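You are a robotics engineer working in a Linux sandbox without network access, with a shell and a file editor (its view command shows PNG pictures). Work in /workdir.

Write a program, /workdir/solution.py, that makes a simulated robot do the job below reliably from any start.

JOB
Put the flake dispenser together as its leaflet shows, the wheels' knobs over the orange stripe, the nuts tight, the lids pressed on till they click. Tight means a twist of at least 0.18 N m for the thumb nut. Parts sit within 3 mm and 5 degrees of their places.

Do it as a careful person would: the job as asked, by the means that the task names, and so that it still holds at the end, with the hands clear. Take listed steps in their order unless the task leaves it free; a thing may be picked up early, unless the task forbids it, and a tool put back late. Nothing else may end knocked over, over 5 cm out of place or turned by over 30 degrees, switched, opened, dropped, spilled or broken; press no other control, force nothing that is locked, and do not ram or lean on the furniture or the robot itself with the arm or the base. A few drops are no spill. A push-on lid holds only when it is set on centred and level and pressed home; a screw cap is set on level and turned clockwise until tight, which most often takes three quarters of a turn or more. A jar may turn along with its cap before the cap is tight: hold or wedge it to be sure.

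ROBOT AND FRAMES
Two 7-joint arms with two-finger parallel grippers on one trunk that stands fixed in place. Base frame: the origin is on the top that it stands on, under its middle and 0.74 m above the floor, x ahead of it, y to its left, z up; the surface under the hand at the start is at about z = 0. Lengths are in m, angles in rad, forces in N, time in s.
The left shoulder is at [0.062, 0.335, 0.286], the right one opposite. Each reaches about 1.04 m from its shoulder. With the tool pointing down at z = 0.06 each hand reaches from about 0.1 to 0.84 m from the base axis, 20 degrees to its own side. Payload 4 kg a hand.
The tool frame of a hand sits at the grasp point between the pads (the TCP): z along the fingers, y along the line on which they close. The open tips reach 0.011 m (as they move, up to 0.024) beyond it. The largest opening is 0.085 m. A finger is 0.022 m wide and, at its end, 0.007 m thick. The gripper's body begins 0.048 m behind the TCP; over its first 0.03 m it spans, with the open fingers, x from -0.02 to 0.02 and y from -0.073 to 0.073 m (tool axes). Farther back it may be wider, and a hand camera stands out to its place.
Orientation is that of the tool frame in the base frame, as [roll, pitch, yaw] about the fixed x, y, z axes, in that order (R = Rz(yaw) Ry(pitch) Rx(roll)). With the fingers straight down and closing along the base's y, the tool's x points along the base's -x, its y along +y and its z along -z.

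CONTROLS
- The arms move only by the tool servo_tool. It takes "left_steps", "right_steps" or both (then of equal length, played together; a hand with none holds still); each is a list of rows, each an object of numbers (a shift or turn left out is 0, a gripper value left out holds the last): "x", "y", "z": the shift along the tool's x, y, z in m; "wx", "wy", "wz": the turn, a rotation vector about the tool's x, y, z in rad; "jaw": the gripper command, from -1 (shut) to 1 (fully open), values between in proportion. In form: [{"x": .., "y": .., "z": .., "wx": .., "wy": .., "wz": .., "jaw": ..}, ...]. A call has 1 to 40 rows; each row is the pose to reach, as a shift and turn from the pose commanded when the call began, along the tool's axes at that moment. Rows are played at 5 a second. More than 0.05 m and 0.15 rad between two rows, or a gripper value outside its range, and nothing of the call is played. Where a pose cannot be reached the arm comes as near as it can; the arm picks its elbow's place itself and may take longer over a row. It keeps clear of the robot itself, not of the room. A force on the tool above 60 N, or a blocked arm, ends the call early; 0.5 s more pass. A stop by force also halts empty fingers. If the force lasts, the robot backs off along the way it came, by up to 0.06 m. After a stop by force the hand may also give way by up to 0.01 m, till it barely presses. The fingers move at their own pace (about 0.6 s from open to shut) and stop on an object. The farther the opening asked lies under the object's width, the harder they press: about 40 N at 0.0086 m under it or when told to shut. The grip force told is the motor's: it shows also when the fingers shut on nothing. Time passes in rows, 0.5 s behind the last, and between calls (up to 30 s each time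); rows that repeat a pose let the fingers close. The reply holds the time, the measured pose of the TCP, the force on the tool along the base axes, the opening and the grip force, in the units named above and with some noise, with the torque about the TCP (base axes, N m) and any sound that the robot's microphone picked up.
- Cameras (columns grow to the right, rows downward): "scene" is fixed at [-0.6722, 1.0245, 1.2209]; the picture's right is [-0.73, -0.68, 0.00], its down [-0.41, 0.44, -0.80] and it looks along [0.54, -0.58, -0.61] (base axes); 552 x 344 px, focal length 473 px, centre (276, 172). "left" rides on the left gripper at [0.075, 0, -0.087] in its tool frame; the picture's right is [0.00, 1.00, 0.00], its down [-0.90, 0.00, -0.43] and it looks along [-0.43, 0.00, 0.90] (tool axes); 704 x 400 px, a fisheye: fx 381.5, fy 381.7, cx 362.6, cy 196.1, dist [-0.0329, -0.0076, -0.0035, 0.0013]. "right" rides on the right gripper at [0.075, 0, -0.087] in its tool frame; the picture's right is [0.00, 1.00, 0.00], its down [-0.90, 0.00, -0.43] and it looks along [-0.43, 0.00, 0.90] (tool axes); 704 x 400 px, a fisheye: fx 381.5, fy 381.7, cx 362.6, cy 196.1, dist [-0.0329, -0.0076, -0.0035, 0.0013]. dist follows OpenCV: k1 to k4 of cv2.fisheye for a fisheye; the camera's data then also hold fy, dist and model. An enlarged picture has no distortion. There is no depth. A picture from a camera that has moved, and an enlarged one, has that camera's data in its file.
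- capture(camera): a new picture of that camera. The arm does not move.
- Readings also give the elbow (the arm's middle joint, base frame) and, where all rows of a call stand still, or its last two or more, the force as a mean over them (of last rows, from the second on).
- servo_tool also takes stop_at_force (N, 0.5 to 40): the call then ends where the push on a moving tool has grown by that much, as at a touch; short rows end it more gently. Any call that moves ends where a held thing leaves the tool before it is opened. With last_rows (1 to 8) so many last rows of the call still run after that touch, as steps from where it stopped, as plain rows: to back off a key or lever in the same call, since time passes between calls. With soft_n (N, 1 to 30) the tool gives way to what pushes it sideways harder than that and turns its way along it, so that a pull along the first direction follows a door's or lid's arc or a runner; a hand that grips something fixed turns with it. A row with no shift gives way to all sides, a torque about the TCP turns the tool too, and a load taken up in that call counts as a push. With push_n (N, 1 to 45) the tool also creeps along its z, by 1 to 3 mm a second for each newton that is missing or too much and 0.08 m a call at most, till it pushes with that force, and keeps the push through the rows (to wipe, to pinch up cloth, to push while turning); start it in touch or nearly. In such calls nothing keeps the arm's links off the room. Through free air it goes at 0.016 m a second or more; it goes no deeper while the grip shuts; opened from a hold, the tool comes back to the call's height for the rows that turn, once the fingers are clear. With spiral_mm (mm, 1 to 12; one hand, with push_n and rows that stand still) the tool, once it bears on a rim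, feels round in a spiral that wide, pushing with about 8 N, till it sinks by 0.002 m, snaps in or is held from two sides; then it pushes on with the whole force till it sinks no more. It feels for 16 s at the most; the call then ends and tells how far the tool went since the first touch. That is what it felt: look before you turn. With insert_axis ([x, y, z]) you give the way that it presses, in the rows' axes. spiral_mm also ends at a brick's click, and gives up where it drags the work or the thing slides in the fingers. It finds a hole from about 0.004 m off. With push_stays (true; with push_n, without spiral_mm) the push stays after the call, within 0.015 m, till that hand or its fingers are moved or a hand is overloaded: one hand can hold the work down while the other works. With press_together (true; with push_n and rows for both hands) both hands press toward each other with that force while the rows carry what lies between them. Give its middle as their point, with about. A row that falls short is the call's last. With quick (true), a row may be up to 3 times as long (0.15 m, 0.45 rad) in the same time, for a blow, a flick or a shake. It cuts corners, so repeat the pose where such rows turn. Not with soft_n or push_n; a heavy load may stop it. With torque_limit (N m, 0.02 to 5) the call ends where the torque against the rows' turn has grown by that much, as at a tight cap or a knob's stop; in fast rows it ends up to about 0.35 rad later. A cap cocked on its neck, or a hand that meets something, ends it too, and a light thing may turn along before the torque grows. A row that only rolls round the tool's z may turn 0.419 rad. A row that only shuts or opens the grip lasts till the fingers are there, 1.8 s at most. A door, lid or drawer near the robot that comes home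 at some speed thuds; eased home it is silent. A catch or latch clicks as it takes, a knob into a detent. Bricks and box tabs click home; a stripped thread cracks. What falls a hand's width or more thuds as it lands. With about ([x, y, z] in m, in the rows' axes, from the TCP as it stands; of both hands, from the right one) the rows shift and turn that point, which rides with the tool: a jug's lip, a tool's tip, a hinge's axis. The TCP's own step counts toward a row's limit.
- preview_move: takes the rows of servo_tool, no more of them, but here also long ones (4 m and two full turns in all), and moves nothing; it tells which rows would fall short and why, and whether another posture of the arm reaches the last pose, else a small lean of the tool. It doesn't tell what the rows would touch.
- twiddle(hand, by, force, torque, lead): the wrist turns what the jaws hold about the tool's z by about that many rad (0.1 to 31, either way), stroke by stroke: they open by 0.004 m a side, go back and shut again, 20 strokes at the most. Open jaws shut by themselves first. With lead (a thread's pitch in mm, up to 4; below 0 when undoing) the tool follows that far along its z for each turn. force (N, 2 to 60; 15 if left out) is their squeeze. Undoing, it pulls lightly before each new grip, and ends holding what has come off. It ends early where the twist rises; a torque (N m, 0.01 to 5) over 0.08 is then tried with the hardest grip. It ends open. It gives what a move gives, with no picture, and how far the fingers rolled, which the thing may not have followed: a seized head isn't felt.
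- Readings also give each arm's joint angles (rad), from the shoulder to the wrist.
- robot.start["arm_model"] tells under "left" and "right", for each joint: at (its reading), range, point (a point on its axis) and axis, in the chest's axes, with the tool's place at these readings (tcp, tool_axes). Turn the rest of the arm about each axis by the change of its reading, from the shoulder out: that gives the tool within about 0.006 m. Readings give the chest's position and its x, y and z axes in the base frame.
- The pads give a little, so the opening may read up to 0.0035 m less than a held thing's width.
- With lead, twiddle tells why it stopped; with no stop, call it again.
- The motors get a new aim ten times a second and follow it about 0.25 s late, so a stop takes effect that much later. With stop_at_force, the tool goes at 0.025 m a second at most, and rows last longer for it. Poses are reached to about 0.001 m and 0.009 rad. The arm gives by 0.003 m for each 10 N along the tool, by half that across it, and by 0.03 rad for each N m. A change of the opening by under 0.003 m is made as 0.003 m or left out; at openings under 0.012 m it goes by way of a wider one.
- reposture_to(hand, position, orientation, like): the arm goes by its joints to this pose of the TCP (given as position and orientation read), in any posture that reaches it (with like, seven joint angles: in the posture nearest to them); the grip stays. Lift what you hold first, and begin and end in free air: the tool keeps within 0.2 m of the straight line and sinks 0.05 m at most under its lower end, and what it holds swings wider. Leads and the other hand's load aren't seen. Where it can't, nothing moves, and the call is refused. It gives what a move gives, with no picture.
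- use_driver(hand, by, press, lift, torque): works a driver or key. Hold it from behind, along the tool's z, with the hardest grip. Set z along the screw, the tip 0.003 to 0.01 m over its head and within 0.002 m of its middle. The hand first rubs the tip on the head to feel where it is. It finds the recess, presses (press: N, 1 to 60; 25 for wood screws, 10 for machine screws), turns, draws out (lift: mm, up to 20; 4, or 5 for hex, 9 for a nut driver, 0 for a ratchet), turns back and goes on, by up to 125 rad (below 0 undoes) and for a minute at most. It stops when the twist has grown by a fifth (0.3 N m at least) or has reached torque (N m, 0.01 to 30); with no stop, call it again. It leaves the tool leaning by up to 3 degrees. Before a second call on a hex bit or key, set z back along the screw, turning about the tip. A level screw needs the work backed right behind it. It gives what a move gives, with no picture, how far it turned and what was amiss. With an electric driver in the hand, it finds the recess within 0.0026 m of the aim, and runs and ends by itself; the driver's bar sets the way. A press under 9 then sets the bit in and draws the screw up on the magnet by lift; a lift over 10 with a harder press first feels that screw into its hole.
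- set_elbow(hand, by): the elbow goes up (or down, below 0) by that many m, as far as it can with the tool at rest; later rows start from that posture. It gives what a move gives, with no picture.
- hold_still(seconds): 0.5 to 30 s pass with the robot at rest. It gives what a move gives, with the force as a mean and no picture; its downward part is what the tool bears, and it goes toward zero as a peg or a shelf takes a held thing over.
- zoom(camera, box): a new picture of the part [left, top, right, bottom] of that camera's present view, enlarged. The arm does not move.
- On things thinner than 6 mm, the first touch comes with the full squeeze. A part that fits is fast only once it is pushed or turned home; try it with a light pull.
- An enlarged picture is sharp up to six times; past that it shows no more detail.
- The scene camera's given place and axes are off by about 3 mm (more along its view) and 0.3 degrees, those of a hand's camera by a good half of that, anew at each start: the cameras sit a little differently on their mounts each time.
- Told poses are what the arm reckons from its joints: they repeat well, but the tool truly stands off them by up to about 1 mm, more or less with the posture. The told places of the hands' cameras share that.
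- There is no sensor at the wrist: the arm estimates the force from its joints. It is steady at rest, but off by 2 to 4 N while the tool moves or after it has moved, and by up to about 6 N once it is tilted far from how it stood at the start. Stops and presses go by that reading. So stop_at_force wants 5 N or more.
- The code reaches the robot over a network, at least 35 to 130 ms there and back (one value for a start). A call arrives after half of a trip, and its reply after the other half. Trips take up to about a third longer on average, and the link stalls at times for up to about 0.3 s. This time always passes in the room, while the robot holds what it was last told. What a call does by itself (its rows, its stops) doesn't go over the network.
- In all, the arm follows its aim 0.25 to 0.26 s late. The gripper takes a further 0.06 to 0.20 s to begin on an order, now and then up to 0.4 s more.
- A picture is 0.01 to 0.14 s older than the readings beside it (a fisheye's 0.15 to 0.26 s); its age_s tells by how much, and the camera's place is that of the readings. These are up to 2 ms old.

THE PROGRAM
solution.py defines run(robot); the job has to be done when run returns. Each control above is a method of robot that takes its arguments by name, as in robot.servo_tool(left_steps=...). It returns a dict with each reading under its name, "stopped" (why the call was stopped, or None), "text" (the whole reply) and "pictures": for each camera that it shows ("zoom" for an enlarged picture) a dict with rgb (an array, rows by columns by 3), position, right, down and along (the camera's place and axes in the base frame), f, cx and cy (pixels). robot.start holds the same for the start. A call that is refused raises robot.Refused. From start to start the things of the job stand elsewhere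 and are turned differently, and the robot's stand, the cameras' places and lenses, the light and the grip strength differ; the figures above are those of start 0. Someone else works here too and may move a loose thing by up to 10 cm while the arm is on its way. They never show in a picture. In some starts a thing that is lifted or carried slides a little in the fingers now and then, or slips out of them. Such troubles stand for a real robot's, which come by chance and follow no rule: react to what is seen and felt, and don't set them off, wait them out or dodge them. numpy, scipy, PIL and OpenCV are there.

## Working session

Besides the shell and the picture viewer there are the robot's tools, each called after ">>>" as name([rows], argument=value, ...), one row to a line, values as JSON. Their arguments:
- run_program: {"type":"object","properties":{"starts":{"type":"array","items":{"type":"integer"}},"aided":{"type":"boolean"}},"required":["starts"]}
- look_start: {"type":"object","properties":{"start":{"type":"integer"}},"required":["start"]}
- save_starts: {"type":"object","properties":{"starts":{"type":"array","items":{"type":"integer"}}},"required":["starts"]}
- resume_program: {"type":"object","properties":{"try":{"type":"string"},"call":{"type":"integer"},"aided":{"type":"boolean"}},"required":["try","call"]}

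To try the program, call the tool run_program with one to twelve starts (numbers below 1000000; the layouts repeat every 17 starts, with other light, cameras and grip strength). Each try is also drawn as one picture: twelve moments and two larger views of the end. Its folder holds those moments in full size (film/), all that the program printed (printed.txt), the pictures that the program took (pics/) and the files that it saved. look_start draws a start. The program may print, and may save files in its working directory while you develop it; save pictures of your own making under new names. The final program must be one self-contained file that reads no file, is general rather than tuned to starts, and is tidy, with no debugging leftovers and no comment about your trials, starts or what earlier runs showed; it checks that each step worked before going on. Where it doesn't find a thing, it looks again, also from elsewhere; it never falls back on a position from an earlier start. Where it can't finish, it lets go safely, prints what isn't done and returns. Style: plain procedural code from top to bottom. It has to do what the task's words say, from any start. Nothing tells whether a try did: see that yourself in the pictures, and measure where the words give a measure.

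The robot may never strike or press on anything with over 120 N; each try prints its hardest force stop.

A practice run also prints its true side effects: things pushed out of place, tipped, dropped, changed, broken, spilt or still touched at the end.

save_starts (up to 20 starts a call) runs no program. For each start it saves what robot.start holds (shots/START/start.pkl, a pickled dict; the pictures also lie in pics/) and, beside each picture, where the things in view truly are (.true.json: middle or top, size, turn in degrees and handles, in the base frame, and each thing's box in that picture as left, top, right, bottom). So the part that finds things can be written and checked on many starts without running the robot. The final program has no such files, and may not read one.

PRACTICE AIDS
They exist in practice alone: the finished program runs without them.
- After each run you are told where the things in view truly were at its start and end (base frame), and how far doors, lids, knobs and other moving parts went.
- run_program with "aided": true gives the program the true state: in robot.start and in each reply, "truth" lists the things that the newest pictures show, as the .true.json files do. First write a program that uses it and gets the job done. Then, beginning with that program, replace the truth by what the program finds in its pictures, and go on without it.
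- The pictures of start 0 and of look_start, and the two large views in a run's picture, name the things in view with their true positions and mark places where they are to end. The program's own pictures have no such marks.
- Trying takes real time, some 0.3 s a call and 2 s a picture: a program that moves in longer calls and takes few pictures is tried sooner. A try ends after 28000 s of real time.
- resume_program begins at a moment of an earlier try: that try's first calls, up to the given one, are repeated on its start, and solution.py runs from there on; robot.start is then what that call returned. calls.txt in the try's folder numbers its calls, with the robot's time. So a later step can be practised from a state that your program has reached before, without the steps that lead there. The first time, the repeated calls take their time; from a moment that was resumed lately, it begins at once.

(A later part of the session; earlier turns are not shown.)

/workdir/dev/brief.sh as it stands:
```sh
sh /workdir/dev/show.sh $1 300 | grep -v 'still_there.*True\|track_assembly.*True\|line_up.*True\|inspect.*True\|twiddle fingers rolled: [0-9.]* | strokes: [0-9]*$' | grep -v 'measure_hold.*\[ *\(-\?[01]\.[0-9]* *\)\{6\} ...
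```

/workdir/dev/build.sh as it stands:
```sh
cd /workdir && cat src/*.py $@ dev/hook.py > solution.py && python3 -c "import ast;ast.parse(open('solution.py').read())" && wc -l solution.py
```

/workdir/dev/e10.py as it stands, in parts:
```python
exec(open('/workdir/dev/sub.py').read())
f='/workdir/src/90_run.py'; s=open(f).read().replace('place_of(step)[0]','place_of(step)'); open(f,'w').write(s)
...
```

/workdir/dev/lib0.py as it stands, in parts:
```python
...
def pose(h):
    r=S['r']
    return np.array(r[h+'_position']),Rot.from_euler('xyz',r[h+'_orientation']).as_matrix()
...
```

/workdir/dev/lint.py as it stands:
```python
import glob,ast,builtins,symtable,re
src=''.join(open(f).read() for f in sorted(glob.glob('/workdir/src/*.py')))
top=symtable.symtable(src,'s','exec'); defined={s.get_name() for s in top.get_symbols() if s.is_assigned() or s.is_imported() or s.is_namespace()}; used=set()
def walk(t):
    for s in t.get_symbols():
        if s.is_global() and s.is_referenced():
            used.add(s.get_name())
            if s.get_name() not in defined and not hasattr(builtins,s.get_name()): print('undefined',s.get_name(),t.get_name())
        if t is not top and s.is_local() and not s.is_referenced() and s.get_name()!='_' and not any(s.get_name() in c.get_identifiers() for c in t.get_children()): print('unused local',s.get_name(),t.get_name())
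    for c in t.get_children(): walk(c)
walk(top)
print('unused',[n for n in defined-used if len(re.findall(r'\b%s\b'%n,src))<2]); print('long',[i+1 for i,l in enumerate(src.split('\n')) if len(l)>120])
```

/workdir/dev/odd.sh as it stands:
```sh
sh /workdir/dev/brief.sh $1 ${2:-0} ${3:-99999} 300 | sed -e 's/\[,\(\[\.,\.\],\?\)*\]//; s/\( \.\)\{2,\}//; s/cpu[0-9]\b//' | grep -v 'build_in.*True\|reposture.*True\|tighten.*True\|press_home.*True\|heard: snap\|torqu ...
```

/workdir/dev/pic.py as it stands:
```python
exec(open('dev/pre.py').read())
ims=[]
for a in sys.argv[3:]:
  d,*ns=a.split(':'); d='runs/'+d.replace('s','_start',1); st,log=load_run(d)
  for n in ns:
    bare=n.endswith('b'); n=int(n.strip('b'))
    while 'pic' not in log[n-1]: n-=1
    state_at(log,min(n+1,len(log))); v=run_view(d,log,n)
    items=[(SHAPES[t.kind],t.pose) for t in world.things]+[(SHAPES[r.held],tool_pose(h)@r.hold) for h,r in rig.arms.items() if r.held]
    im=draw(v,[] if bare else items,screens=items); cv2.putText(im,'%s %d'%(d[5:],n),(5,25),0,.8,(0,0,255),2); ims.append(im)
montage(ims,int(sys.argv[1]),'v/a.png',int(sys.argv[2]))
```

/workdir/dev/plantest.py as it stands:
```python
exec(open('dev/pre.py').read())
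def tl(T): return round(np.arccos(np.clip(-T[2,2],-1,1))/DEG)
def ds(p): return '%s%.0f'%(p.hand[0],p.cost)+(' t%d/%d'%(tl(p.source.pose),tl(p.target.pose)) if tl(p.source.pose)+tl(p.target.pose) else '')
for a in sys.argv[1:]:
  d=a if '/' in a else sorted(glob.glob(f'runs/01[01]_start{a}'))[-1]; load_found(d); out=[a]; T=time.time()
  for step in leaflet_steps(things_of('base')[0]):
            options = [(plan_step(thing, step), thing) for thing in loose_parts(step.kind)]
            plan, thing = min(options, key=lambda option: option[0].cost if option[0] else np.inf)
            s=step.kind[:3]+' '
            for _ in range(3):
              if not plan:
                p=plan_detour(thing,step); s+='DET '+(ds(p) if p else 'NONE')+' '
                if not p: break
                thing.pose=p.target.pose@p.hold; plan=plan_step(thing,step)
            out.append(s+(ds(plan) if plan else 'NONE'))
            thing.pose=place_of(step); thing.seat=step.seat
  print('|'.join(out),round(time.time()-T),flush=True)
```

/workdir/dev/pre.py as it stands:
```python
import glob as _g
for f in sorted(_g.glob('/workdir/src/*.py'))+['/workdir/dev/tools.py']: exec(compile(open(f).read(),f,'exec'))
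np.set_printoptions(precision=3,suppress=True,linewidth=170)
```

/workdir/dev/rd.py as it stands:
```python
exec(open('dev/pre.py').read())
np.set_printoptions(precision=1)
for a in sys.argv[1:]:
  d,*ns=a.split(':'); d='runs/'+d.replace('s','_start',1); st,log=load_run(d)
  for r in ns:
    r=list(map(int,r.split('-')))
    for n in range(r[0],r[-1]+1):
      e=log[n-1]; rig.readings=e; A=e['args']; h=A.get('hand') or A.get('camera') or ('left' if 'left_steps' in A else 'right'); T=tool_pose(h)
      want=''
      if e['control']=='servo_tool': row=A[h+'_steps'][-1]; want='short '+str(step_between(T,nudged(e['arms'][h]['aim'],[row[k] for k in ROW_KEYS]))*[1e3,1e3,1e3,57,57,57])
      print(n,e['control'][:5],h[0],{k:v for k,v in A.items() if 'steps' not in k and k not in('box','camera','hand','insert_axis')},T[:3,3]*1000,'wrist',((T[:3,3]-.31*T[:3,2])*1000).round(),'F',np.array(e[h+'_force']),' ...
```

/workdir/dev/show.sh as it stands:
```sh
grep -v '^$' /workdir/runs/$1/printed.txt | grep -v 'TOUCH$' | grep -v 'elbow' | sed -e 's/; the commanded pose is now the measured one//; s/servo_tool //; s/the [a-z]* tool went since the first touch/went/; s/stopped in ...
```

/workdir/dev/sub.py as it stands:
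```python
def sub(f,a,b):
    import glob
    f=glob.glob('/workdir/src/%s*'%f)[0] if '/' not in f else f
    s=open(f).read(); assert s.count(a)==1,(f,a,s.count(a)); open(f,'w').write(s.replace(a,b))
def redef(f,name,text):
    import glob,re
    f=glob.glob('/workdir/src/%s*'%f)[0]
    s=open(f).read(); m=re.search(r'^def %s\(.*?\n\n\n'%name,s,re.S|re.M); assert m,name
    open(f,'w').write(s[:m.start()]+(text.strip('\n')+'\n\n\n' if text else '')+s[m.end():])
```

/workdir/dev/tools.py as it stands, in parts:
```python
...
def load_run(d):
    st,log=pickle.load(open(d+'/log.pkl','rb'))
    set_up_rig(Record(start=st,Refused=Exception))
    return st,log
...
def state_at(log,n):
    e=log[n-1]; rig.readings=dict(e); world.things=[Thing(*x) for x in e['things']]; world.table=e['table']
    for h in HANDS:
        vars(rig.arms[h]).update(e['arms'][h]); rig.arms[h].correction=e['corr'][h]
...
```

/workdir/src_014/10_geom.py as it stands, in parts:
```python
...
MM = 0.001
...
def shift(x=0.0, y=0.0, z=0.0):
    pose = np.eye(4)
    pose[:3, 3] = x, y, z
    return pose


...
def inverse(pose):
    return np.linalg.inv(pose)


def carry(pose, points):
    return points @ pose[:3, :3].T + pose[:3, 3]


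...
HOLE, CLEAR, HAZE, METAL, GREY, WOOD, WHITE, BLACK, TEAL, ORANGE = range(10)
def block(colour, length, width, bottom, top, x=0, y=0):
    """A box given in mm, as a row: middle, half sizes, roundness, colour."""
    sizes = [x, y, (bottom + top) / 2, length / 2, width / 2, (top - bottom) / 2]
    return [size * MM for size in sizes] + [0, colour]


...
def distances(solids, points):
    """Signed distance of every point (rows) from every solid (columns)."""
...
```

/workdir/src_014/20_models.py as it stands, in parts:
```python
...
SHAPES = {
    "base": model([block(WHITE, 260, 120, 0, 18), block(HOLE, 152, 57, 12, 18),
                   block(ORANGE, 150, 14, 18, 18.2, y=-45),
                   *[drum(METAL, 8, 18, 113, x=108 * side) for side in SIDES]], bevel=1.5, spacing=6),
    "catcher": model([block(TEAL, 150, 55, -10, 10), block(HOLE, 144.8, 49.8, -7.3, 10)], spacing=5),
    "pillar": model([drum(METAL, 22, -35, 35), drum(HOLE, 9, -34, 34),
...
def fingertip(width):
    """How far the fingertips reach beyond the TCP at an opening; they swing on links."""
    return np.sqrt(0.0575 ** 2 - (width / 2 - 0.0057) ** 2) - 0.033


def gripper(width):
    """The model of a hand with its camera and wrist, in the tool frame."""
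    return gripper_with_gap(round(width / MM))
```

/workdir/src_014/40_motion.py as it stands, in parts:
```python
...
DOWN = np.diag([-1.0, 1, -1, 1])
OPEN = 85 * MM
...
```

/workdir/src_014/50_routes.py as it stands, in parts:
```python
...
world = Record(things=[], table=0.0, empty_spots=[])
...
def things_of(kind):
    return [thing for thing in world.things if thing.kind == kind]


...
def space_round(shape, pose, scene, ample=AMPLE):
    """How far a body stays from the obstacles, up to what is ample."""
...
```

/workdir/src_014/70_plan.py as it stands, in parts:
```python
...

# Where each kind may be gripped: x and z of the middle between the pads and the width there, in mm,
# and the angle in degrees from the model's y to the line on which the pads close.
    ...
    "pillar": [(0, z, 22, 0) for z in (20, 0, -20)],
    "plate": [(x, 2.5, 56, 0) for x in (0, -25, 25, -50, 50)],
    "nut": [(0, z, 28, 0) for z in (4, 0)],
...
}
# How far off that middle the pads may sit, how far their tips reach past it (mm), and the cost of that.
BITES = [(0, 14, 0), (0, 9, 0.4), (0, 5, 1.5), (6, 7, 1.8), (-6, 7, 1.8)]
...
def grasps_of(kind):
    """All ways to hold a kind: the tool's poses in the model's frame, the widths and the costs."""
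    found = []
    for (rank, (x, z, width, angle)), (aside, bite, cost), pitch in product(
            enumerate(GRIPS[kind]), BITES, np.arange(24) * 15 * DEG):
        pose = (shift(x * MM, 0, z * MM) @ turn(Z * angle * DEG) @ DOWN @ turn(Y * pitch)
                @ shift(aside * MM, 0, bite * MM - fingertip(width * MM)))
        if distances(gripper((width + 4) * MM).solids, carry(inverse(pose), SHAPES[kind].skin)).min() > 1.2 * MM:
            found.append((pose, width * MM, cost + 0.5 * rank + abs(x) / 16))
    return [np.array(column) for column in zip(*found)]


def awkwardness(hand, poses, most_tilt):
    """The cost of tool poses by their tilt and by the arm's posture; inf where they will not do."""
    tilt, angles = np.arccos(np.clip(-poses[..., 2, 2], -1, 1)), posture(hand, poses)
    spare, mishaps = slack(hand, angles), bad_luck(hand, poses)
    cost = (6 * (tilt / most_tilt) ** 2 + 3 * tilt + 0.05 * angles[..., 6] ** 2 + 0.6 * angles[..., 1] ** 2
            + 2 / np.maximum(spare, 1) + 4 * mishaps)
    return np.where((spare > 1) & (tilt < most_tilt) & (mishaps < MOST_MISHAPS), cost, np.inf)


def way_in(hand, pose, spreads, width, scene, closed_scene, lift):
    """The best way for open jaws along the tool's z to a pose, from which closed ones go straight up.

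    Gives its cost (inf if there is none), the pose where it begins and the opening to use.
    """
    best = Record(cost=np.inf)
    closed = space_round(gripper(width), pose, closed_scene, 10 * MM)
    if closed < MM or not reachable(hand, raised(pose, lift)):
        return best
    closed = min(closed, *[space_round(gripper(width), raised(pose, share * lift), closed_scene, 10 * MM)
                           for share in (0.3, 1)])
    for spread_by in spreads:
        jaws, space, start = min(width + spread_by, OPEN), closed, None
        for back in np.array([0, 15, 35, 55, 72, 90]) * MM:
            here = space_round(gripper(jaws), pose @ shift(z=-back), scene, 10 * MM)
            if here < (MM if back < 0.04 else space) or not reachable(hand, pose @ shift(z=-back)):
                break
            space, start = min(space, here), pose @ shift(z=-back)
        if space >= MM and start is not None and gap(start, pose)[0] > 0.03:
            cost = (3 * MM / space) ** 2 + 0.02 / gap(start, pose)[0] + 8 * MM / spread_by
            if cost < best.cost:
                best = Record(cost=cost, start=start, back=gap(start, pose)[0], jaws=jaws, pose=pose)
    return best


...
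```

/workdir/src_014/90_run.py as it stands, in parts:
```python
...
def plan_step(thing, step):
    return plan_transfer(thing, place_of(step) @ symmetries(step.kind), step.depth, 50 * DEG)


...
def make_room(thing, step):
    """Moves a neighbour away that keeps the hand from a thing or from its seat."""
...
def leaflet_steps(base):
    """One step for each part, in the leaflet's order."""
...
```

>>> run_program(starts=[211,218,220,204])

```text
start 211: the program ran to its end; ended at 209 s after 80 calls; force stops 0; side effects: dispenser pan is still touched; picture: runs/015_start211/film.png
truly, at the start (base frame, m): dispenser base middle [0.336, -0.024, 0.053], turned 23.0 degrees; crumb catcher middle [0.273, 0.316, 0.014], turned -77.0 degrees; bridge plate middle [0.361, 0.337, 0.022], turned -77.0 degrees; pillar middle [0.237, 0.428, 0.039], turned -116.0 degrees; chute middle [0.382, -0.245, 0.041], turned -84.0 degrees; paddle wheel middle [0.297, -0.274, 0.021], turned -84.0 degrees; hopper middle [0.471, -0.236, 0.054], turned -84.0 degrees; pillar middle [0.252, 0.195, 0.039], turned 12.0 degrees; chute middle [0.401, -0.424, 0.041], turned -84.0 degrees; paddle wheel middle [0.312, -0.414, 0.021], turned -84.0 degrees; hopper middle [0.49, -0.414, 0.054], turned -84.0 degrees; thumb nut middle [0.205, 0.282, 0.012], turned 29.0 degrees; hopper lid middle [0.391, -0.335, 0.021], turned -84.0 degrees; thumb nut middle [0.31, 0.207, 0.012], turned -137.0 degrees; hopper lid middle [0.481, -0.325, 0.021], turned -84.0 degrees; hopper board middle [0.391, -0.335, 0.01], turned -84.0 degrees
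truly, at the end (base frame, m): dispenser base middle [0.336, -0.024, 0.053], turned 23.0 degrees; crumb catcher middle [0.335, -0.024, 0.038], turned -157.0 degrees; bridge plate middle [0.361, 0.337, 0.022], turned -77.0 degrees; pillar middle [0.237, 0.428, 0.039], turned -116.0 degrees; chute middle [0.382, -0.245, 0.041], turned -84.0 degrees; paddle wheel middle [0.297, -0.274, 0.021], turned -84.0 degrees; hopper middle [0.471, -0.236, 0.054], turned -84.0 degrees; pillar middle [0.252, 0.195, 0.039], turned 12.0 degrees; chute middle [0.401, -0.424, 0.041], turned -84.0 degrees; paddle wheel middle [0.312, -0.414, 0.021], turned -84.0 degrees; hopper middle [0.49, -0.414, 0.054], turned -84.0 degrees; thumb nut middle [0.205, 0.282, 0.012], turned 29.0 degrees; hopper lid middle [0.391, -0.335, 0.021], turned -84.0 degrees; thumb nut middle [0.31, 0.207, 0.012], turned -137.0 degrees; hopper lid middle [0.481, -0.325, 0.021], turned -84.0 degrees; dispenser leaflet middle [0.6, 0.031, 0.128], turned -84.0 degrees

start 218: the program ran to its end; ended at 655 s after 218 calls; force stops 0; side effects: dispenser pan is still touched; picture: runs/015_start218/film.png
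truly, at the start (base frame, m): dispenser base middle [0.278, -0.034, 0.049], turned -119.0 degrees; crumb catcher middle [0.302, 0.298, 0.01], turned -83.0 degrees; bridge plate middle [0.392, 0.308, 0.018], turned -83.0 degrees; pillar middle [0.207, 0.382, 0.035], turned -83.0 degrees; chute middle [0.371, -0.24, 0.037], turned -83.0 degrees; paddle wheel middle [0.287, -0.27, 0.017], turned -83.0 degrees; hopper middle [0.46, -0.229, 0.05], turned -83.0 degrees; pillar middle [0.449, 0.305, 0.027], turned -132.0 degrees; chute middle [0.392, -0.418, 0.037], turned -83.0 degrees; paddle wheel middle [0.321, -0.345, 0.017], turned -172.0 degrees; hopper middle [0.485, -0.529, 0.021], turned 97.0 degrees; thumb nut middle [0.232, 0.431, 0.001], turned 172.0 degrees; hopper lid middle [0.381, -0.329, 0.017], turned -83.0 degrees; thumb nut middle [0.253, 0.187, 0.008], turned 16.0 degrees; hopper lid middle [0.471, -0.319, 0.017], turned -83.0 degrees; dispenser leaflet middle [0.608, 0.006, 0.124], turned -84.0 degrees
truly, at the end (base frame, m): dispenser base middle [0.278, -0.034, 0.049], turned -119.0 degrees; crumb catcher middle [0.279, -0.035, 0.035], turned -119.0 degrees; bridge plate middle [0.392, 0.309, 0.018], turned -79.0 degrees; pillar middle [0.207, 0.382, 0.035], turned -83.0 degrees; chute middle [0.371, -0.24, 0.037], turned -83.0 degrees; paddle wheel middle [0.287, -0.27, 0.017], turned -83.0 degrees; hopper middle [0.46, -0.229, 0.05], turned -83.0 degrees; pillar middle [0.449, 0.305, 0.027], turned -132.0 degrees; chute middle [0.392, -0.418, 0.037], turned -83.0 degrees; paddle wheel middle [0.321, -0.345, 0.017], turned -172.0 degrees; hopper middle [0.485, -0.529, 0.021], turned 97.0 degrees; thumb nut middle [0.232, 0.431, 0.001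], turned 172.0 degrees; hopper lid middle [0.381, -0.329, 0.017], turned -83.0 degrees; thumb nut middle [0.253, 0.187, 0.008], turned 16.0 degrees; hopper lid middle [0.471, -0.319, 0.017], turned -83.0 degrees; hopper board middle [0.381, -0.329, 0.006], turned -83.0 degrees

start 220: the program ran to its end; ended at 224 s after 83 calls; force stops 0; side effects: dispenser pan is still touched; picture: runs/015_start220/film.png
truly, at the start (base frame, m): dispenser base middle [0.338, 0.096, 0.055], turned 172.0 degrees; crumb catcher middle [0.397, 0.314, 0.016], turned -97.0 degrees; bridge plate middle [0.487, 0.303, 0.024], turned -97.0 degrees; pillar middle [0.306, 0.203, 0.041], turned 141.0 degrees; chute middle [0.357, -0.229, 0.043], turned -96.0 degrees; paddle wheel middle [0.269, -0.24, 0.024], turned -96.0 degrees; hopper middle [0.447, -0.238, 0.056], turned -96.0 degrees; pillar middle [0.302, 0.248, 0.041], turned 86.0 degrees; chute middle [0.309, -0.532, 0.024], turned -15.0 degrees; paddle wheel middle [0.254, -0.379, 0.024], turned -96.0 degrees; hopper middle [0.428, -0.417, 0.056], turned -96.0 degrees; thumb nut middle [0.33, 0.34, 0.014], turned -147.0 degrees; hopper lid middle [0.348, -0.319, 0.023], turned -96.0 degrees; thumb nut middle [0.402, 0.437, 0.014], turned -124.0 degrees; hopper lid middle [0.437, -0.328, 0.023], turned -96.0 degrees; dispenser leaflet middle [0.62, -0.074, 0.131], turned -94.0 degrees
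truly, at the end (base frame, m): dispenser base middle [0.338, 0.096, 0.055], turned 172.0 degrees; crumb catcher middle [0.339, 0.097, 0.04], turned 172.0 degrees; bridge plate middle [0.487, 0.303, 0.024], turned -97.0 degrees; pillar middle [0.306, 0.203, 0.041], turned 141.0 degrees; chute middle [0.357, -0.229, 0.043], turned -96.0 degrees; paddle wheel middle [0.269, -0.24, 0.024], turned -96.0 degrees; hopper middle [0.447, -0.238, 0.056], turned -96.0 degrees; pillar middle [0.302, 0.248, 0.041], turned 86.0 degrees; chute middle [0.309, -0.532, 0.024], turned -15.0 degrees; paddle wheel middle [0.254, -0.379, 0.024], turned -96.0 degrees; hopper middle [0.428, -0.417, 0.056], turned -96.0 degrees; thumb nut middle [0.33, 0.34, 0.014], turned -147.0 degrees; hopper lid middle [0.348, -0.319, 0.023], turned -96.0 degrees; thumb nut middle [0.402, 0.437, 0.014], turned -124.0 degrees; hopper lid middle [0.437, -0.328, 0.023], turned -96.0 degrees; pillar board middle [0.402, 0.313, 0.009], turned -97.0 degrees

start 204: the program ran to its end; ended at 217 s after 82 calls; force stops 0; side effects: dispenser pan is still touched; picture: runs/015_start204/film.png
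truly, at the start (base frame, m): dispenser base middle [0.305, 0.023, 0.05], turned -4.0 degrees; crumb catcher middle [0.363, 0.303, 0.011], turned -93.0 degrees; bridge plate middle [0.453, 0.298, 0.019], turned -93.0 degrees; pillar middle [0.367, 0.476, 0.003], turned 6.0 degrees; chute middle [0.349, -0.25, 0.038], turned -89.0 degrees; paddle wheel middle [0.263, -0.271, 0.019], turned -89.0 degrees; hopper middle [0.439, -0.248, 0.051], turned -89.0 degrees; pillar middle [0.438, 0.127, 0.003], turned -177.0 degrees; chute middle [0.273, -0.468, 0.036], turned 180.0 degrees; paddle wheel middle [0.265, -0.411, 0.019], turned -89.0 degrees; hopper middle [0.443, -0.428, 0.051], turned -89.0 degrees; thumb nut middle [0.28, 0.34, 0.009], turned -93.0 degrees; hopper lid middle [0.351, -0.34, 0.018], turned -89.0 degrees; thumb nut middle [0.303, 0.286, 0.009], turned -98.0 degrees; hopper lid middle [0.441, -0.338, 0.018], turned -89.0 degrees; dispenser leaflet middle [0.603, 0.016, 0.126], turned -94.0 degrees
truly, at the end (base frame, m): dispenser base middle [0.305, 0.023, 0.05], turned -4.0 degrees; crumb catcher middle [0.306, 0.024, 0.037], turned -4.0 degrees; bridge plate middle [0.453, 0.298, 0.019], turned -93.0 degrees; pillar middle [0.367, 0.476, 0.003], turned 6.0 degrees; chute middle [0.349, -0.25, 0.038], turned -89.0 degrees; paddle wheel middle [0.263, -0.271, 0.019], turned -89.0 degrees; hopper middle [0.439, -0.248, 0.051], turned -89.0 degrees; pillar middle [0.438, 0.127, 0.003], turned -177.0 degrees; chute middle [0.273, -0.468, 0.036], turned 180.0 degrees; paddle wheel middle [0.265, -0.411, 0.019], turned -89.0 degrees; hopper middle [0.443, -0.428, 0.051], turned -89.0 degrees; thumb nut middle [0.28, 0.34, 0.009], turned -93.0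 degrees; hopper lid middle [0.351, -0.34, 0.018], turned -89.0 degrees; thumb nut middle [0.303, 0.286, 0.009], turned -98.0 degrees; hopper lid middle [0.441, -0.338, 0.018], turned -89.0 degrees; dispenser leaflet middle [0.603, 0.016, 0.126], turned -94.0 degrees
```

```bash
cd /workdir && grep -v '^$' runs/015_start211/printed.txt | tail -12 | cut -c1-200; sh dev/odd.sh 015_start218 0 999 150 | grep -v File | head -70
```

```text
  File "solution.py", line 1791, in insert
    if holding(hand) and line_up(hand, step, same):
                         ~~~~~~~^^^^^^^^^^^^^^^^^^
  File "solution.py", line 2006, in g
    try: r=f(*a,**k)
           ~^^^^^^^^
  File "solution.py", line 1746, in line_up
    if guide.seat is not None:
       ^^^^^^^^^^
AttributeError: 'NoneType' object has no attribute 'seat'
CRASH
real 310 s, in calls 120 s, cpu 98, sim 209.3
 58 132 search [base@[279 -34 -6],leaflet@[596 6 136],hopper board@[382 -330 -7],pillar board@[307 299 -10]] cpu19
 58 132 search [catcher@[303 299 9],plate@[392 309 18],chute@[392 -418 37],chute@[371 -240 37],lid@[382 -329 17],lid@[472 -319 17],wheel@[321 -346 18]
 58 132 search [] 
 74 204 give_up catcher@[303 299 10] 
 86 241 search [catcher@[336 243 9]] cpu22
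 86 241 find_near [303 299 10] cpu24
 86 241 pick catcher@[302 298 10] plan(right c8 t0/0 w55/75) -> False w 75.6 cpu24
 110 339 give_up catcher@[336 242 9] 
 110 339 make_room catcher@[336 244 10] catcher+0 cpu14
 161 462 search [catcher@[336 243 10]] cpu36
 161 462 find_anywhere cpu41
 186 571 move left -> fell short 
 188 575 move left -> fell short 
 189 576 give_up plate@[392 309 18] 
 197 591 search [plate@[392 309 18]] cpu16
 197 591 find_near [392 309 18] cpu17
 197 591 pick plate@[392 308 17] plan(left c18 t0/0 w56/76) -> False w 76.3 cpu17
 197 591 make_room catcher@[335 243 10] catcher+0 cpu21
 212 644 pick catcher@[333 243 9] plan(left c16 t0/0 w55/63) -> True w 54.9 
Traceback (most recent call last):
AttributeError: 'NoneType' object has no attribute 'seat'
CRASH
real 629 s, in calls 328 s, cpu 210, sim 655.3
```

```bash
cd /workdir && python3 - <<'E'
exec(open('/workdir/dev/sub.py').read())
sub('90','    if guide.seat is not None:\n','    if guide:\n')
E
sh dev/brief.sh 015_start218 98 215 260 | cut -c1-260; python3 dev/rd.py 015s218:184-189; python3 dev/pic.py 3 450 015s218:106:108:184
```

```text
 100 316 reposture right -> True 
 110 339 give_up catcher@[336 242 9] 
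 110 339 make_room catcher@[336 244 10] catcher+0 cpu14
 161 462 search [catcher@[336 243 10]] cpu36
 161 462 find_anywhere cpu41
 186 571 move left -> fell short 
 188 575 move left -> fell short 
 189 576 give_up plate@[392 309 18] 
 197 591 search [plate@[392 309 18]] cpu16
 197 591 find_near [392 309 18] cpu17
 197 591 pick plate@[392 308 17] plan(left c18 t0/0 w56/76) -> False w 76.3 cpu17
 197 591 make_room catcher@[335 243 10] catcher+0 cpu21
 212 644 pick catcher@[333 243 9] plan(left c16 t0/0 w55/63) -> True w 54.9 
184 zoom l {} [389.  332.6 124.6] wrist [389. 333. 435.] F [ 0.6 -0.2  1.3] w76.3  [-0.2  0.4 -0.3  2.1  0.2  0.7 -1.8]
185 servo l {'stop_at_force': 10} [388.4 333.5  34.6] wrist [388. 333. 345.] F [ 1.3 -0.8  0.7] w76.3 short [-0.1  0.5 -0.4  0.1 -0.  -0.1] [-0.1  0.6 -0.2  2.2  0.3  0.3 -1.9]
186 servo l {} [391.7 333.6  45.3] wrist [389. 334. 355.] F [-0.1 -1.1 24.1] w0.0 short [ 0.2 -2.9 10.3  0.5  0.1 -0.1] [-0.2  0.6 -0.2  2.2  0.3  0.4 -1.9]
187 servo l {} [392.  333.8  45.1] wrist [389. 334. 355.] F [ 0.1 -1.   1.3] w76.3 short [-0.3  0.1 -0.4 -0.1 -0.   0. ] [-0.2  0.5 -0.2  2.2  0.3  0.4 -1.9]
188 servo l {} [386.3 333.2 114.7] wrist [388. 333. 425.] F [ 0.5 -0.7 -0.8] w76.3 short [  0.1   2.5 -10.3  -0.4  -0.2   0.3] [-0.2  0.4 -0.3  2.2  0.2  0.6 -1.9]
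189 servo l {} [388.4 334.1 124.1] wrist [388. 335. 434.] F [-0.1 -0.8 -1.3] w76.3 short [-0.6  0.4 -0.9  0.   0.1 -0.2] [-0.2  0.4 -0.3  2.1  0.1  0.7 -1.8]
```

View /workdir/v/a.png

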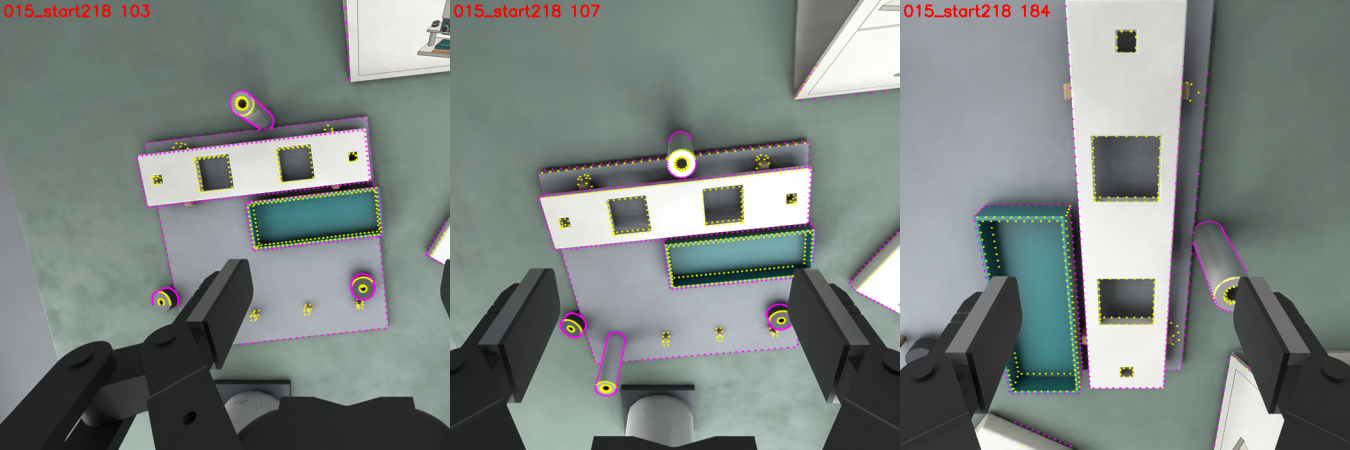

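```bash
cd /workdir && python3 - <<'E'
exec(open('/workdir/dev/sub.py').read())
s=open('src/70_plan.py').read(); a=s.index('# Where each kind may be gripped'); b=s.index('# How far off that middle')
s=s[:a]+'''# Where each kind may be gripped: x, y and z of the middle between the pads and the width there, in mm,
# and the angle in degrees from the model's y to the line on which the pads close.
GRIPS = {
    "catcher": [(x, 0, 3, 55, 0) for x in (0, -25, 25, -50, 50)] + [(0, 26.2, 8, 2.6, 0)],
    "pillar": [(0, 0, z, 22, 0) for z in (20, 0, -20)],
    "plate": [(x, 0, 2.5, 56, 0) for x in (0, -25, 25, -50, 50, -75, 75)],
    "nut": [(0, 0, z, 28, 0) for z in (4, 0)],
    "chute": [(0, 0, z, 52, angle) for z in (22, 9) for angle in (0, 90)],
    "wheel": [(0, 0, -35, 31, 0), (0, 0, 6, 35, 0)],
    "hopper": [(0, 0, z, 59, 0) for z in (28, 0)],
    "lid": [(0, 0, 9, 22, 0), (0, 0, -2, 60, 0)],
}
'''+s[b:]
open('src/70_plan.py','w').write(s)
sub('70','(rank, (x, z, width, angle))','(rank, (x, y, z, width, angle))')
sub('70','shift(x * MM, 0, z * MM)','shift(x * MM, y * MM, z * MM)')
sub('70','abs(x) / 16))','abs(x) / 16 + y / 4))')
sub('70','''        jaws, space, start = min(width + spread_by, OPEN), closed, None
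''','''        jaws, start = min(width + spread_by, OPEN), None
        space = min(closed, *[space_round(gripper(width + share * spread_by), pose, closed_scene, 10 * MM)
                              for share in (0.35, 0.7)])
''')
E
python3 dev/lint.py | grep -v 'unused local'; cat src/*.py | sed -n '632p;952p'; export OMP_NUM_THREADS=1 OPENBLAS_NUM_THREADS=1; python3 dev/plantest.py runs/013_start{104,113,114}; python3 - <<'E'
exec(open('dev/pre.py').read())
st,log=load_run('runs/015_start218'); state_at(log,110)
step=leaflet_steps(things_of('base')[0])[0]; p=plan_step(things_of('catcher')[0],step); print(p and (p.hand,p.cost,p.width))
E
sh dev/build.sh
```

```text
unused ['run']
long [632, 952]
    """The share of a model's coloured surface that has that colour in the pictures, and of a plain one that is plain."""
    """The table, the walls and the shelf overhead. The leaflet stands before the back wall, which is a vast drum here."""
runs/013_start104|cat l13|pil l4|pil l4|pla l4|nut r6|nut l8 t15/15|chu r4|chu r4|whe l7|whe l8|hop r4|hop r4|lid r5|lid r5 8
runs/013_start113|cat r14|pil r5|pil l6 t15/15|pla l4|nut l8 t15/15|nut l9 t14/0|chu r4|chu r5|whe l8|whe r10 t19/0|hop r4|hop DET r15 t30/60 r4|lid r5|lid l5 4
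runs/013_start114|cat DET r10 t15/15 r8|pil r6|pil l7 t15/15|pla l4|nut r6|nut l8 t15/15|chu r5|chu DET r9 DET r17 t15/75 r4|whe r8 t15/0|whe l10 t15/0|hop r4|hop r4|lid r5|lid l5 8
None
2040 solution.py
```

```bash
cd /workdir && python3 - <<'E'
exec(open('dev/pre.py').read())
st,log=load_run('runs/015_start218'); state_at(log,109)
step=leaflet_steps(things_of('base')[0])[0]; th=things_of('catcher')[0]
h,w,c=grasps_of('catcher'); print((w<.01).sum(),len(w))
_w=way_in; L=[]
def way_in(hand,pose,spreads,width,*a):
    r=_w(hand,pose,spreads,width,*a); L.append((hand,len(spreads),width<.01,np.isfinite(r.cost))); return r
p=plan_step(th,step)
from collections import Counter
print(Counter(map(lambda x:tuple(map(str,x)),L)))
print(th.pose[:3,3],things_of('pillar board')[0].pose[:3,3],world.table)
E
```

```text
0 396
Counter({('left', '2', 'False', 'False'): 125, ('right', '2', 'False', 'False'): 100})
[0.336 0.244 0.01 ] [ 0.308  0.299 -0.009] -0.007907683826431111
```

```bash
cd /workdir && python3 - <<'E'
exec(open('dev/pre.py').read())
pose=shift(0,26.2*MM,8*MM)@DOWN@shift(0,0,9*MM-fingertip(2.6*MM))
d=distances(gripper(6.6*MM).solids,carry(inverse(pose),SHAPES['catcher'].skin)); i=np.unravel_index(d.argmin(),d.shape); print(d.min(),SHAPES['catcher'].skin[i[0]],i)
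E
```

```text
-0.0032000000000000006 [0.    0.013 0.01 ] (np.int64(665), np.int64(7))
```

```bash
cd /workdir && python3 - <<'E'
exec(open('/workdir/dev/sub.py').read())
s=open('src/70_plan.py').read(); o=open('src_014/70_plan.py').read()
cut=lambda s:(s.index('# Where each kind may be gripped'),s.index('def awkwardness'))
a,b=cut(s); c,d=cut(o)
open('src/70_plan.py','w').write(s[:a]+o[c:d].replace('2.5, 56, 0) for x in (0, -25, 25, -50, 50)','2.5, 56, 0) for x in (0, -25, 25, -50, 50, -75, 75)')+s[b:])
sub('35','''"""The share of a model's coloured surface that has that colour in the pictures, and of a plain one that is plain."""''','''"""The share of a model's surface that has its colour in the pictures; a plain one must look plain."""''')
sub('50','''"""The table, the walls and the shelf overhead. The leaflet stands before the back wall, which is a vast drum here."""''','''"""The table, the walls and the shelf overhead. The wall behind the leaflet and its shelf are vast drums here."""''')
E
python3 - <<'E'
exec(open('dev/pre.py').read())
st,log=load_run('runs/015_start218'); state_at(log,109)
step=leaflet_steps(things_of('base')[0])[0]; th=things_of('catcher')[0]
def inspect(*a): return True
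def shift_part(n,p): print('shift',n.kind,p.cost,p.hand,inverse(p.hold)[:3,3],p.source.jaws,p.target.pose[:3,3])
_r=resting_poses
def resting_poses(t,u): r=_r(t,u); print(t.kind,len(r)); return r
t=time.time(); make_room(th,step); print(time.time()-t)
E
```

```text
plate 2
plate 2
catcher 6
catcher 36
catcher 18
catcher 66
catcher 6
catcher 36
14.577173471450806
```

```bash
cd /workdir && python3 - <<'E'
exec(open('/workdir/dev/sub.py').read())
s=open('src/70_plan.py').read(); a=s.index('# Where each kind may be gripped'); b=s.index('# How far off that middle')
s=s[:a]+'''# Where each kind may be gripped: x, y and z of the middle between the pads and the width there, in mm,
# and the angle in degrees from the model's y to the line on which the pads close.
GRIPS = {
    "catcher": [(x, 0, 3, 55, 0) for x in (0, -25, 25, -50, 50)] + [(0, 26.2, 10, 2.6, 0)],
    "pillar": [(0, 0, z, 22, 0) for z in (20, 0, -20)],
    "plate": [(x, 0, 2.5, 56, 0) for x in (0, -25, 25, -50, 50, -75, 75)],
    "nut": [(0, 0, z, 28, 0) for z in (4, 0)],
    "chute": [(0, 0, z, 52, angle) for z in (22, 9) for angle in (0, 90)],
    "wheel": [(0, 0, -35, 31, 0), (0, 0, 6, 35, 0)],
    "hopper": [(0, 0, z, 59, 0) for z in (28, 0)],
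    "lid": [(0, 0, 9, 22, 0), (0, 0, -2, 60, 0)],
}
'''+s[b:]
open('src/70_plan.py','w').write(s)
sub('70','(rank, (x, z, width, angle))','(rank, (x, y, z, width, angle))')
sub('70','shift(x * MM, 0, z * MM)','shift(x * MM, y * MM, z * MM)')
sub('70','abs(x) / 16))','abs(x) / 16 + y / 4))')
sub('20','''block(HOLE, 144.8, 49.8, -7.3, 10)], spacing=5),''','''block(HOLE, 144.8, 49.8, -7.3, 10),
                      block(HOLE, 143, 48, 0, 12)], spacing=5),''')
E
export OMP_NUM_THREADS=1 OPENBLAS_NUM_THREADS=1; python3 dev/plantest.py runs/013_start{104,113,114} | cut -c1-60; python3 - <<'E'
exec(open('dev/pre.py').read())
st,log=load_run('runs/015_start218'); state_at(log,109)
step=leaflet_steps(things_of('base')[0])[0]; p=plan_step(things_of('catcher')[0],step); print(p and (p.hand,p.cost,p.width))
E
sh dev/build.sh; rm -r src_014; cp -r src src_016
```

```text
runs/013_start104|cat l13|pil l4|pil l4|pla l4|nut r6|nut l8
runs/013_start113|cat r14|pil r5|pil l6 t15/15|pla l4|nut l8
runs/013_start114|cat l16|pil r6|pil l7 t15/15|pla l4|nut r6
('right', np.float64(14.998946462533912), np.float64(0.0026000000000000003))
2041 solution.py
```

>>> run_program(starts=[211,218,220,204,216,212])

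```text
start 211: the program ran to its end; ended at 1807 s after 649 calls; force stops 0; side effects: none; picture: runs/016_start211/film.png
truly, at the start (base frame, m): dispenser base middle [0.336, -0.024, 0.053], turned 23.0 degrees; crumb catcher middle [0.273, 0.316, 0.014], turned -77.0 degrees; bridge plate middle [0.361, 0.337, 0.022], turned -77.0 degrees; pillar middle [0.237, 0.428, 0.039], turned -116.0 degrees; chute middle [0.382, -0.245, 0.041], turned -84.0 degrees; paddle wheel middle [0.297, -0.274, 0.021], turned -84.0 degrees; hopper middle [0.471, -0.236, 0.054], turned -84.0 degrees; pillar middle [0.252, 0.195, 0.039], turned 12.0 degrees; chute middle [0.401, -0.424, 0.041], turned -84.0 degrees; paddle wheel middle [0.312, -0.414, 0.021], turned -84.0 degrees; hopper middle [0.49, -0.414, 0.054], turned -84.0 degrees; thumb nut middle [0.205, 0.282, 0.012], turned 29.0 degrees; hopper lid middle [0.391, -0.335, 0.021], turned -84.0 degrees; thumb nut middle [0.31, 0.207, 0.012], turned -137.0 degrees; hopper lid middle [0.481, -0.325, 0.021], turned -84.0 degrees; hopper board middle [0.391, -0.335, 0.01], turned -84.0 degrees
truly, at the end (base frame, m): dispenser base middle [0.336, -0.024, 0.053], turned 23.0 degrees; crumb catcher middle [0.337, -0.023, 0.018], turned -157.0 degrees; bridge plate middle [0.337, -0.024, 0.087], turned 23.0 degrees; pillar middle [0.237, -0.066, 0.048], turned -74.0 degrees; chute middle [0.296, -0.041, 0.108], turned 23.0 degrees; paddle wheel middle [0.298, -0.046, 0.113], turned 23.0 degrees; hopper middle [0.378, -0.006, 0.181], turned -67.0 degrees; pillar middle [0.436, 0.019, 0.048], turned -17.0 degrees; chute middle [0.378, -0.006, 0.108], turned 23.0 degrees; paddle wheel middle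 [0.381, -0.013, 0.113], turned 23.0 degrees; hopper middle [0.295, -0.041, 0.181], turned -67.0 degrees; thumb nut middle [0.237, -0.066, 0.099], turned 45.0 degrees; hopper lid middle [0.295, -0.041, 0.236], turned 23.0 degrees; thumb nut middle [0.436, 0.019, 0.099], turned -175.0 degrees; hopper lid middle [0.378, -0.006, 0.236], turned -67.0 degrees; pillar board middle [0.278, 0.317, 0.007], turned -77.0 degrees

start 218: the program ran to its end; ended at 1946 s after 699 calls; force stops 0; side effects: none; picture: runs/016_start218/film.png
truly, at the start (base frame, m): dispenser base middle [0.278, -0.034, 0.049], turned -119.0 degrees; crumb catcher middle [0.302, 0.298, 0.01], turned -83.0 degrees; bridge plate middle [0.392, 0.308, 0.018], turned -83.0 degrees; pillar middle [0.207, 0.382, 0.035], turned -83.0 degrees; chute middle [0.371, -0.24, 0.037], turned -83.0 degrees; paddle wheel middle [0.287, -0.27, 0.017], turned -83.0 degrees; hopper middle [0.46, -0.229, 0.05], turned -83.0 degrees; pillar middle [0.449, 0.305, 0.027], turned -132.0 degrees; chute middle [0.392, -0.418, 0.037], turned -83.0 degrees; paddle wheel middle [0.321, -0.345, 0.017], turned -172.0 degrees; hopper middle [0.485, -0.529, 0.021], turned 97.0 degrees; thumb nut middle [0.232, 0.431, 0.001], turned 172.0 degrees; hopper lid middle [0.381, -0.329, 0.017], turned -83.0 degrees; thumb nut middle [0.253, 0.187, 0.008], turned 16.0 degrees; hopper lid middle [0.471, -0.319, 0.017], turned -83.0 degrees; dispenser leaflet middle [0.608, 0.006, 0.124], turned -84.0 degrees
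truly, at the end (base frame, m): dispenser base middle [0.279, -0.034, 0.049], turned -119.0 degrees; crumb catcher middle [0.279, -0.033, 0.014], turned -119.0 degrees; bridge plate middle [0.279, -0.034, 0.084], turned -119.0 degrees; pillar middle [0.226, -0.127, 0.045], turned -97.0 degrees; chute middle [0.257, -0.073, 0.105], turned -119.0 degrees; paddle wheel middle [0.295, 0.009, 0.11], turned -119.0 degrees; hopper middle [0.302, 0.005, 0.178], turned -30.0 degrees; pillar middle [0.332, 0.06, 0.045], turned -171.0 degrees; chute middle [0.301, 0.005, 0.105], turned 60.0 degrees; paddle wheel middle [0.251, -0.069, 0.11], turned -119.0 degrees; hopper middle [0.257, -0.073, 0.178], turned 151.0 degrees; thumb nut middle [0.226, -0.128, 0.096], turned -142.0 degrees; hopper lid middle [0.257, -0.073, 0.232], turned -29.0 degrees; thumb nut middle [0.332, 0.061, 0.096], turned -43.0 degrees; hopper lid middle [0.302, 0.005, 0.232], turned -30.0 degrees; pillar board middle [0.307, 0.299, 0.003], turned -83.0 degrees

start 220: the program ran to its end; ended at 1930 s after 670 calls; force stops 0; side effects: none; picture: runs/016_start220/film.png
truly, at the start (base frame, m): dispenser base middle [0.338, 0.096, 0.055], turned 172.0 degrees; crumb catcher middle [0.397, 0.314, 0.016], turned -97.0 degrees; bridge plate middle [0.487, 0.303, 0.024], turned -97.0 degrees; pillar middle [0.306, 0.203, 0.041], turned 141.0 degrees; chute middle [0.357, -0.229, 0.043], turned -96.0 degrees; paddle wheel middle [0.269, -0.24, 0.024], turned -96.0 degrees; hopper middle [0.447, -0.238, 0.056], turned -96.0 degrees; pillar middle [0.302, 0.248, 0.041], turned 86.0 degrees; chute middle [0.309, -0.532, 0.024], turned -15.0 degrees; paddle wheel middle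 [0.254, -0.379, 0.024], turned -96.0 degrees; hopper middle [0.428, -0.417, 0.056], turned -96.0 degrees; thumb nut middle [0.33, 0.34, 0.014], turned -147.0 degrees; hopper lid middle [0.348, -0.319, 0.023], turned -96.0 degrees; thumb nut middle [0.402, 0.437, 0.014], turned -124.0 degrees; hopper lid middle [0.437, -0.328, 0.023], turned -96.0 degrees; dispenser leaflet middle [0.62, -0.074, 0.131], turned -94.0 degrees
truly, at the end (base frame, m): dispenser base middle [0.34, 0.102, 0.055], turned 172.0 degrees; crumb catcher middle [0.341, 0.101, 0.02], turned 172.0 degrees; bridge plate middle [0.341, 0.102, 0.09], turned 172.0 degrees; pillar middle [0.447, 0.087, 0.051], turned 133.0 degrees; chute middle [0.296, 0.108, 0.111], turned -7.0 degrees; paddle wheel middle [0.298, 0.115, 0.116], turned 173.0 degrees; hopper middle [0.386, 0.095, 0.184], turned -8.0 degrees; pillar middle [0.234, 0.117, 0.051], turned 76.0 degrees; chute middle [0.386, 0.095, 0.111], turned -8.0 degrees; paddle wheel middle [0.387, 0.102, 0.116], turned 172.0 degrees; hopper middle [0.297, 0.108, 0.184], turned -7.0 degrees; thumb nut middle [0.447, 0.087, 0.102], turned -89.0 degrees; hopper lid middle [0.386, 0.095, 0.238], turned -98.0 degrees; thumb nut middle [0.233, 0.117, 0.102], turned 149.0 degrees; hopper lid middle [0.297, 0.108, 0.238], turned -97.0 degrees; hopper board middle [0.348, -0.319, 0.012], turned -96.0 degrees

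start 204: the program ran to its end; ended at 1931 s after 672 calls; force stops 0; side effects: none; picture: runs/016_start204/film.png
truly, at the start (base frame, m): dispenser base middle [0.305, 0.023, 0.05], turned -4.0 degrees; crumb catcher middle [0.363, 0.303, 0.011], turned -93.0 degrees; bridge plate middle [0.453, 0.298, 0.019], turned -93.0 degrees; pillar middle [0.367, 0.476, 0.003], turned 6.0 degrees; chute middle [0.349, -0.25, 0.038], turned -89.0 degrees; paddle wheel middle [0.263, -0.271, 0.019], turned -89.0 degrees; hopper middle [0.439, -0.248, 0.051], turned -89.0 degrees; pillar middle [0.438, 0.127, 0.003], turned -177.0 degrees; chute middle [0.273, -0.468, 0.036], turned 180.0 degrees; paddle wheel middle [0.265, -0.411, 0.019], turned -89.0 degrees; hopper middle [0.443, -0.428, 0.051], turned -89.0 degrees; thumb nut middle [0.28, 0.34, 0.009], turned -93.0 degrees; hopper lid middle [0.351, -0.34, 0.018], turned -89.0 degrees; thumb nut middle [0.303, 0.286, 0.009], turned -98.0 degrees; hopper lid middle [0.441, -0.338, 0.018], turned -89.0 degrees; dispenser leaflet middle [0.603, 0.016, 0.126], turned -94.0 degrees
truly, at the end (base frame, m): dispenser base middle [0.306, 0.023, 0.05], turned -5.0 degrees; crumb catcher middle [0.306, 0.022, 0.015], turned -5.0 degrees; bridge plate middle [0.306, 0.023, 0.085], turned -5.0 degrees; pillar middle [0.199, 0.032, 0.046], turned -56.0 degrees; chute middle [0.351, 0.019, 0.106], turned -5.0 degrees; paddle wheel middle [0.26, 0.018, 0.111], turned -5.0 degrees; hopper middle [0.261, 0.027, 0.179], turned -5.0 degrees; pillar middle [0.414, 0.015, 0.046], turned 122.0 degrees; chute middle [0.261, 0.026, 0.106], turned 175.0 degrees; paddle wheel middle [0.351, 0.011, 0.111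], turned -5.0 degrees; hopper middle [0.351, 0.019, 0.179], turned -5.0 degrees; thumb nut middle [0.413, 0.014, 0.097], turned -147.0 degrees; hopper lid middle [0.351, 0.019, 0.233], turned -5.0 degrees; thumb nut middle [0.198, 0.032, 0.097], turned -110.0 degrees; hopper lid middle [0.261, 0.027, 0.233], turned -5.0 degrees; hopper board middle [0.351, -0.34, 0.007], turned -89.0 degrees

start 216: the program ran to its end; ended at 3912 s after 1420 calls; force stops 0; side effects: none; picture: runs/016_start216/film.png
truly, at the start (base frame, m): dispenser base middle [0.213, 0.049, 0.05], turned -6.0 degrees; crumb catcher middle [0.288, 0.381, 0.011], turned -88.0 degrees; bridge plate middle [0.378, 0.384, 0.019], turned -88.0 degrees; pillar middle [0.187, 0.231, 0.028], turned 3.0 degrees; chute middle [0.187, -0.082, 0.019], turned -163.0 degrees; paddle wheel middle [0.199, -0.213, 0.019], turned -83.0 degrees; hopper middle [0.372, -0.171, 0.051], turned -83.0 degrees; pillar middle [0.21, 0.386, 0.036], turned 172.0 degrees; chute middle [0.306, -0.361, 0.038], turned -83.0 degrees; paddle wheel middle [0.222, -0.401, 0.019], turned 100.0 degrees; hopper middle [0.395, -0.349, 0.051], turned -83.0 degrees; thumb nut middle [0.265, 0.505, 0.009], turned -107.0 degrees; hopper lid middle [0.295, -0.271, 0.018], turned -83.0 degrees; thumb nut middle [0.235, 0.322, 0.009], turned 7.0 degrees; hopper lid middle [0.384, -0.26, 0.018], turned -83.0 degrees; dispenser leaflet middle [0.548, 0.065, 0.126], turned -88.0 degrees
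truly, at the end (base frame, m): dispenser base middle [0.213, 0.048, 0.05], turned -6.0 degrees; crumb catcher middle [0.213, 0.049, 0.015], turned 173.0 degrees; bridge plate middle [0.213, 0.048, 0.085], turned 173.0 degrees; pillar middle [0.105, 0.06, 0.046], turned 71.0 degrees; chute middle [0.258, 0.043, 0.106], turned 173.0 degrees; paddle wheel middle [0.257, 0.035, 0.111], turned -7.0 degrees; hopper middle [0.257, 0.043, 0.179], turned -7.0 degrees; pillar middle [0.319, 0.036, 0.046], turned -163.0 degrees; chute middle [0.168, 0.054, 0.106], turned -8.0 degrees; paddle wheel middle [0.167, 0.046, 0.111], turned -8.0 degrees; hopper middle [0.168, 0.053, 0.179], turned -9.0 degrees; thumb nut middle [0.32, 0.036, 0.097], turned -85.0 degrees; hopper lid middle [0.541, 0.36, 0.007], turned -35.0 degrees; thumb nut middle [0.105, 0.06, 0.097], turned 19.0 degrees; hopper lid middle [0.54, -0.259, 0.007], turned -70.0 degrees; pillar board middle [0.293, 0.381, 0.004], turned -88.0 degrees

start 212: the program ran to its end; ended at 2002 s after 716 calls; force stops 0; side effects: none; picture: runs/016_start212/film.png
truly, at the start (base frame, m): dispenser base middle [0.281, -0.021, 0.053], turned 178.0 degrees; crumb catcher middle [0.319, 0.278, 0.014], turned -77.0 degrees; bridge plate middle [0.428, 0.263, 0.022], turned -87.0 degrees; pillar middle [0.363, 0.42, 0.031], turned -18.0 degrees; chute middle [0.302, -0.263, 0.041], turned -93.0 degrees; paddle wheel middle [0.214, -0.278, 0.022], turned -93.0 degrees; hopper middle [0.392, -0.269, 0.054], turned -93.0 degrees; pillar middle [0.259, 0.158, 0.039], turned -87.0 degrees; chute middle [0.291, -0.443, 0.041], turned -93.0 degrees; paddle wheel middle [0.206, -0.418, 0.022],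 turned -93.0 degrees; hopper middle [0.199, -0.499, 0.048], turned -144.0 degrees; thumb nut middle [0.334, 0.139, 0.012], turned -69.0 degrees; hopper lid middle [0.297, -0.353, 0.021], turned -93.0 degrees; thumb nut middle [0.255, 0.22, 0.012], turned -87.0 degrees; hopper lid middle [0.386, -0.359, 0.021], turned -93.0 degrees; dispenser leaflet middle [0.586, -0.098, 0.129], turned -94.0 degrees
truly, at the end (base frame, m): dispenser base middle [0.281, -0.021, 0.053], turned 178.0 degrees; crumb catcher middle [0.282, -0.021, 0.018], turned 178.0 degrees; bridge plate middle [0.282, -0.021, 0.088], turned -2.0 degrees; pillar middle [0.174, -0.017, 0.049], turned -109.0 degrees; chute middle [0.327, -0.023, 0.109], turned -2.0 degrees; paddle wheel middle [0.237, -0.011, 0.114], turned 178.0 degrees; hopper middle [0.237, -0.02, 0.182], turned -2.0 degrees; pillar middle [0.389, -0.026, 0.049], turned -115.0 degrees; chute middle [0.237, -0.02, 0.109], turned -2.0 degrees; paddle wheel middle [0.328, -0.015, 0.114], turned 178.0 degrees; hopper middle [0.328, -0.023, 0.182], turned -2.0 degrees; thumb nut middle [0.173, -0.017, 0.1], turned -132.0 degrees; hopper lid middle [0.328, -0.023, 0.236], turned -2.0 degrees; thumb nut middle [0.389, -0.026, 0.1], turned -126.0 degrees; hopper lid middle [0.237, -0.02, 0.236], turned 88.0 degrees; hopper board middle [0.297, -0.353, 0.01], turned -93.0 degrees
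```

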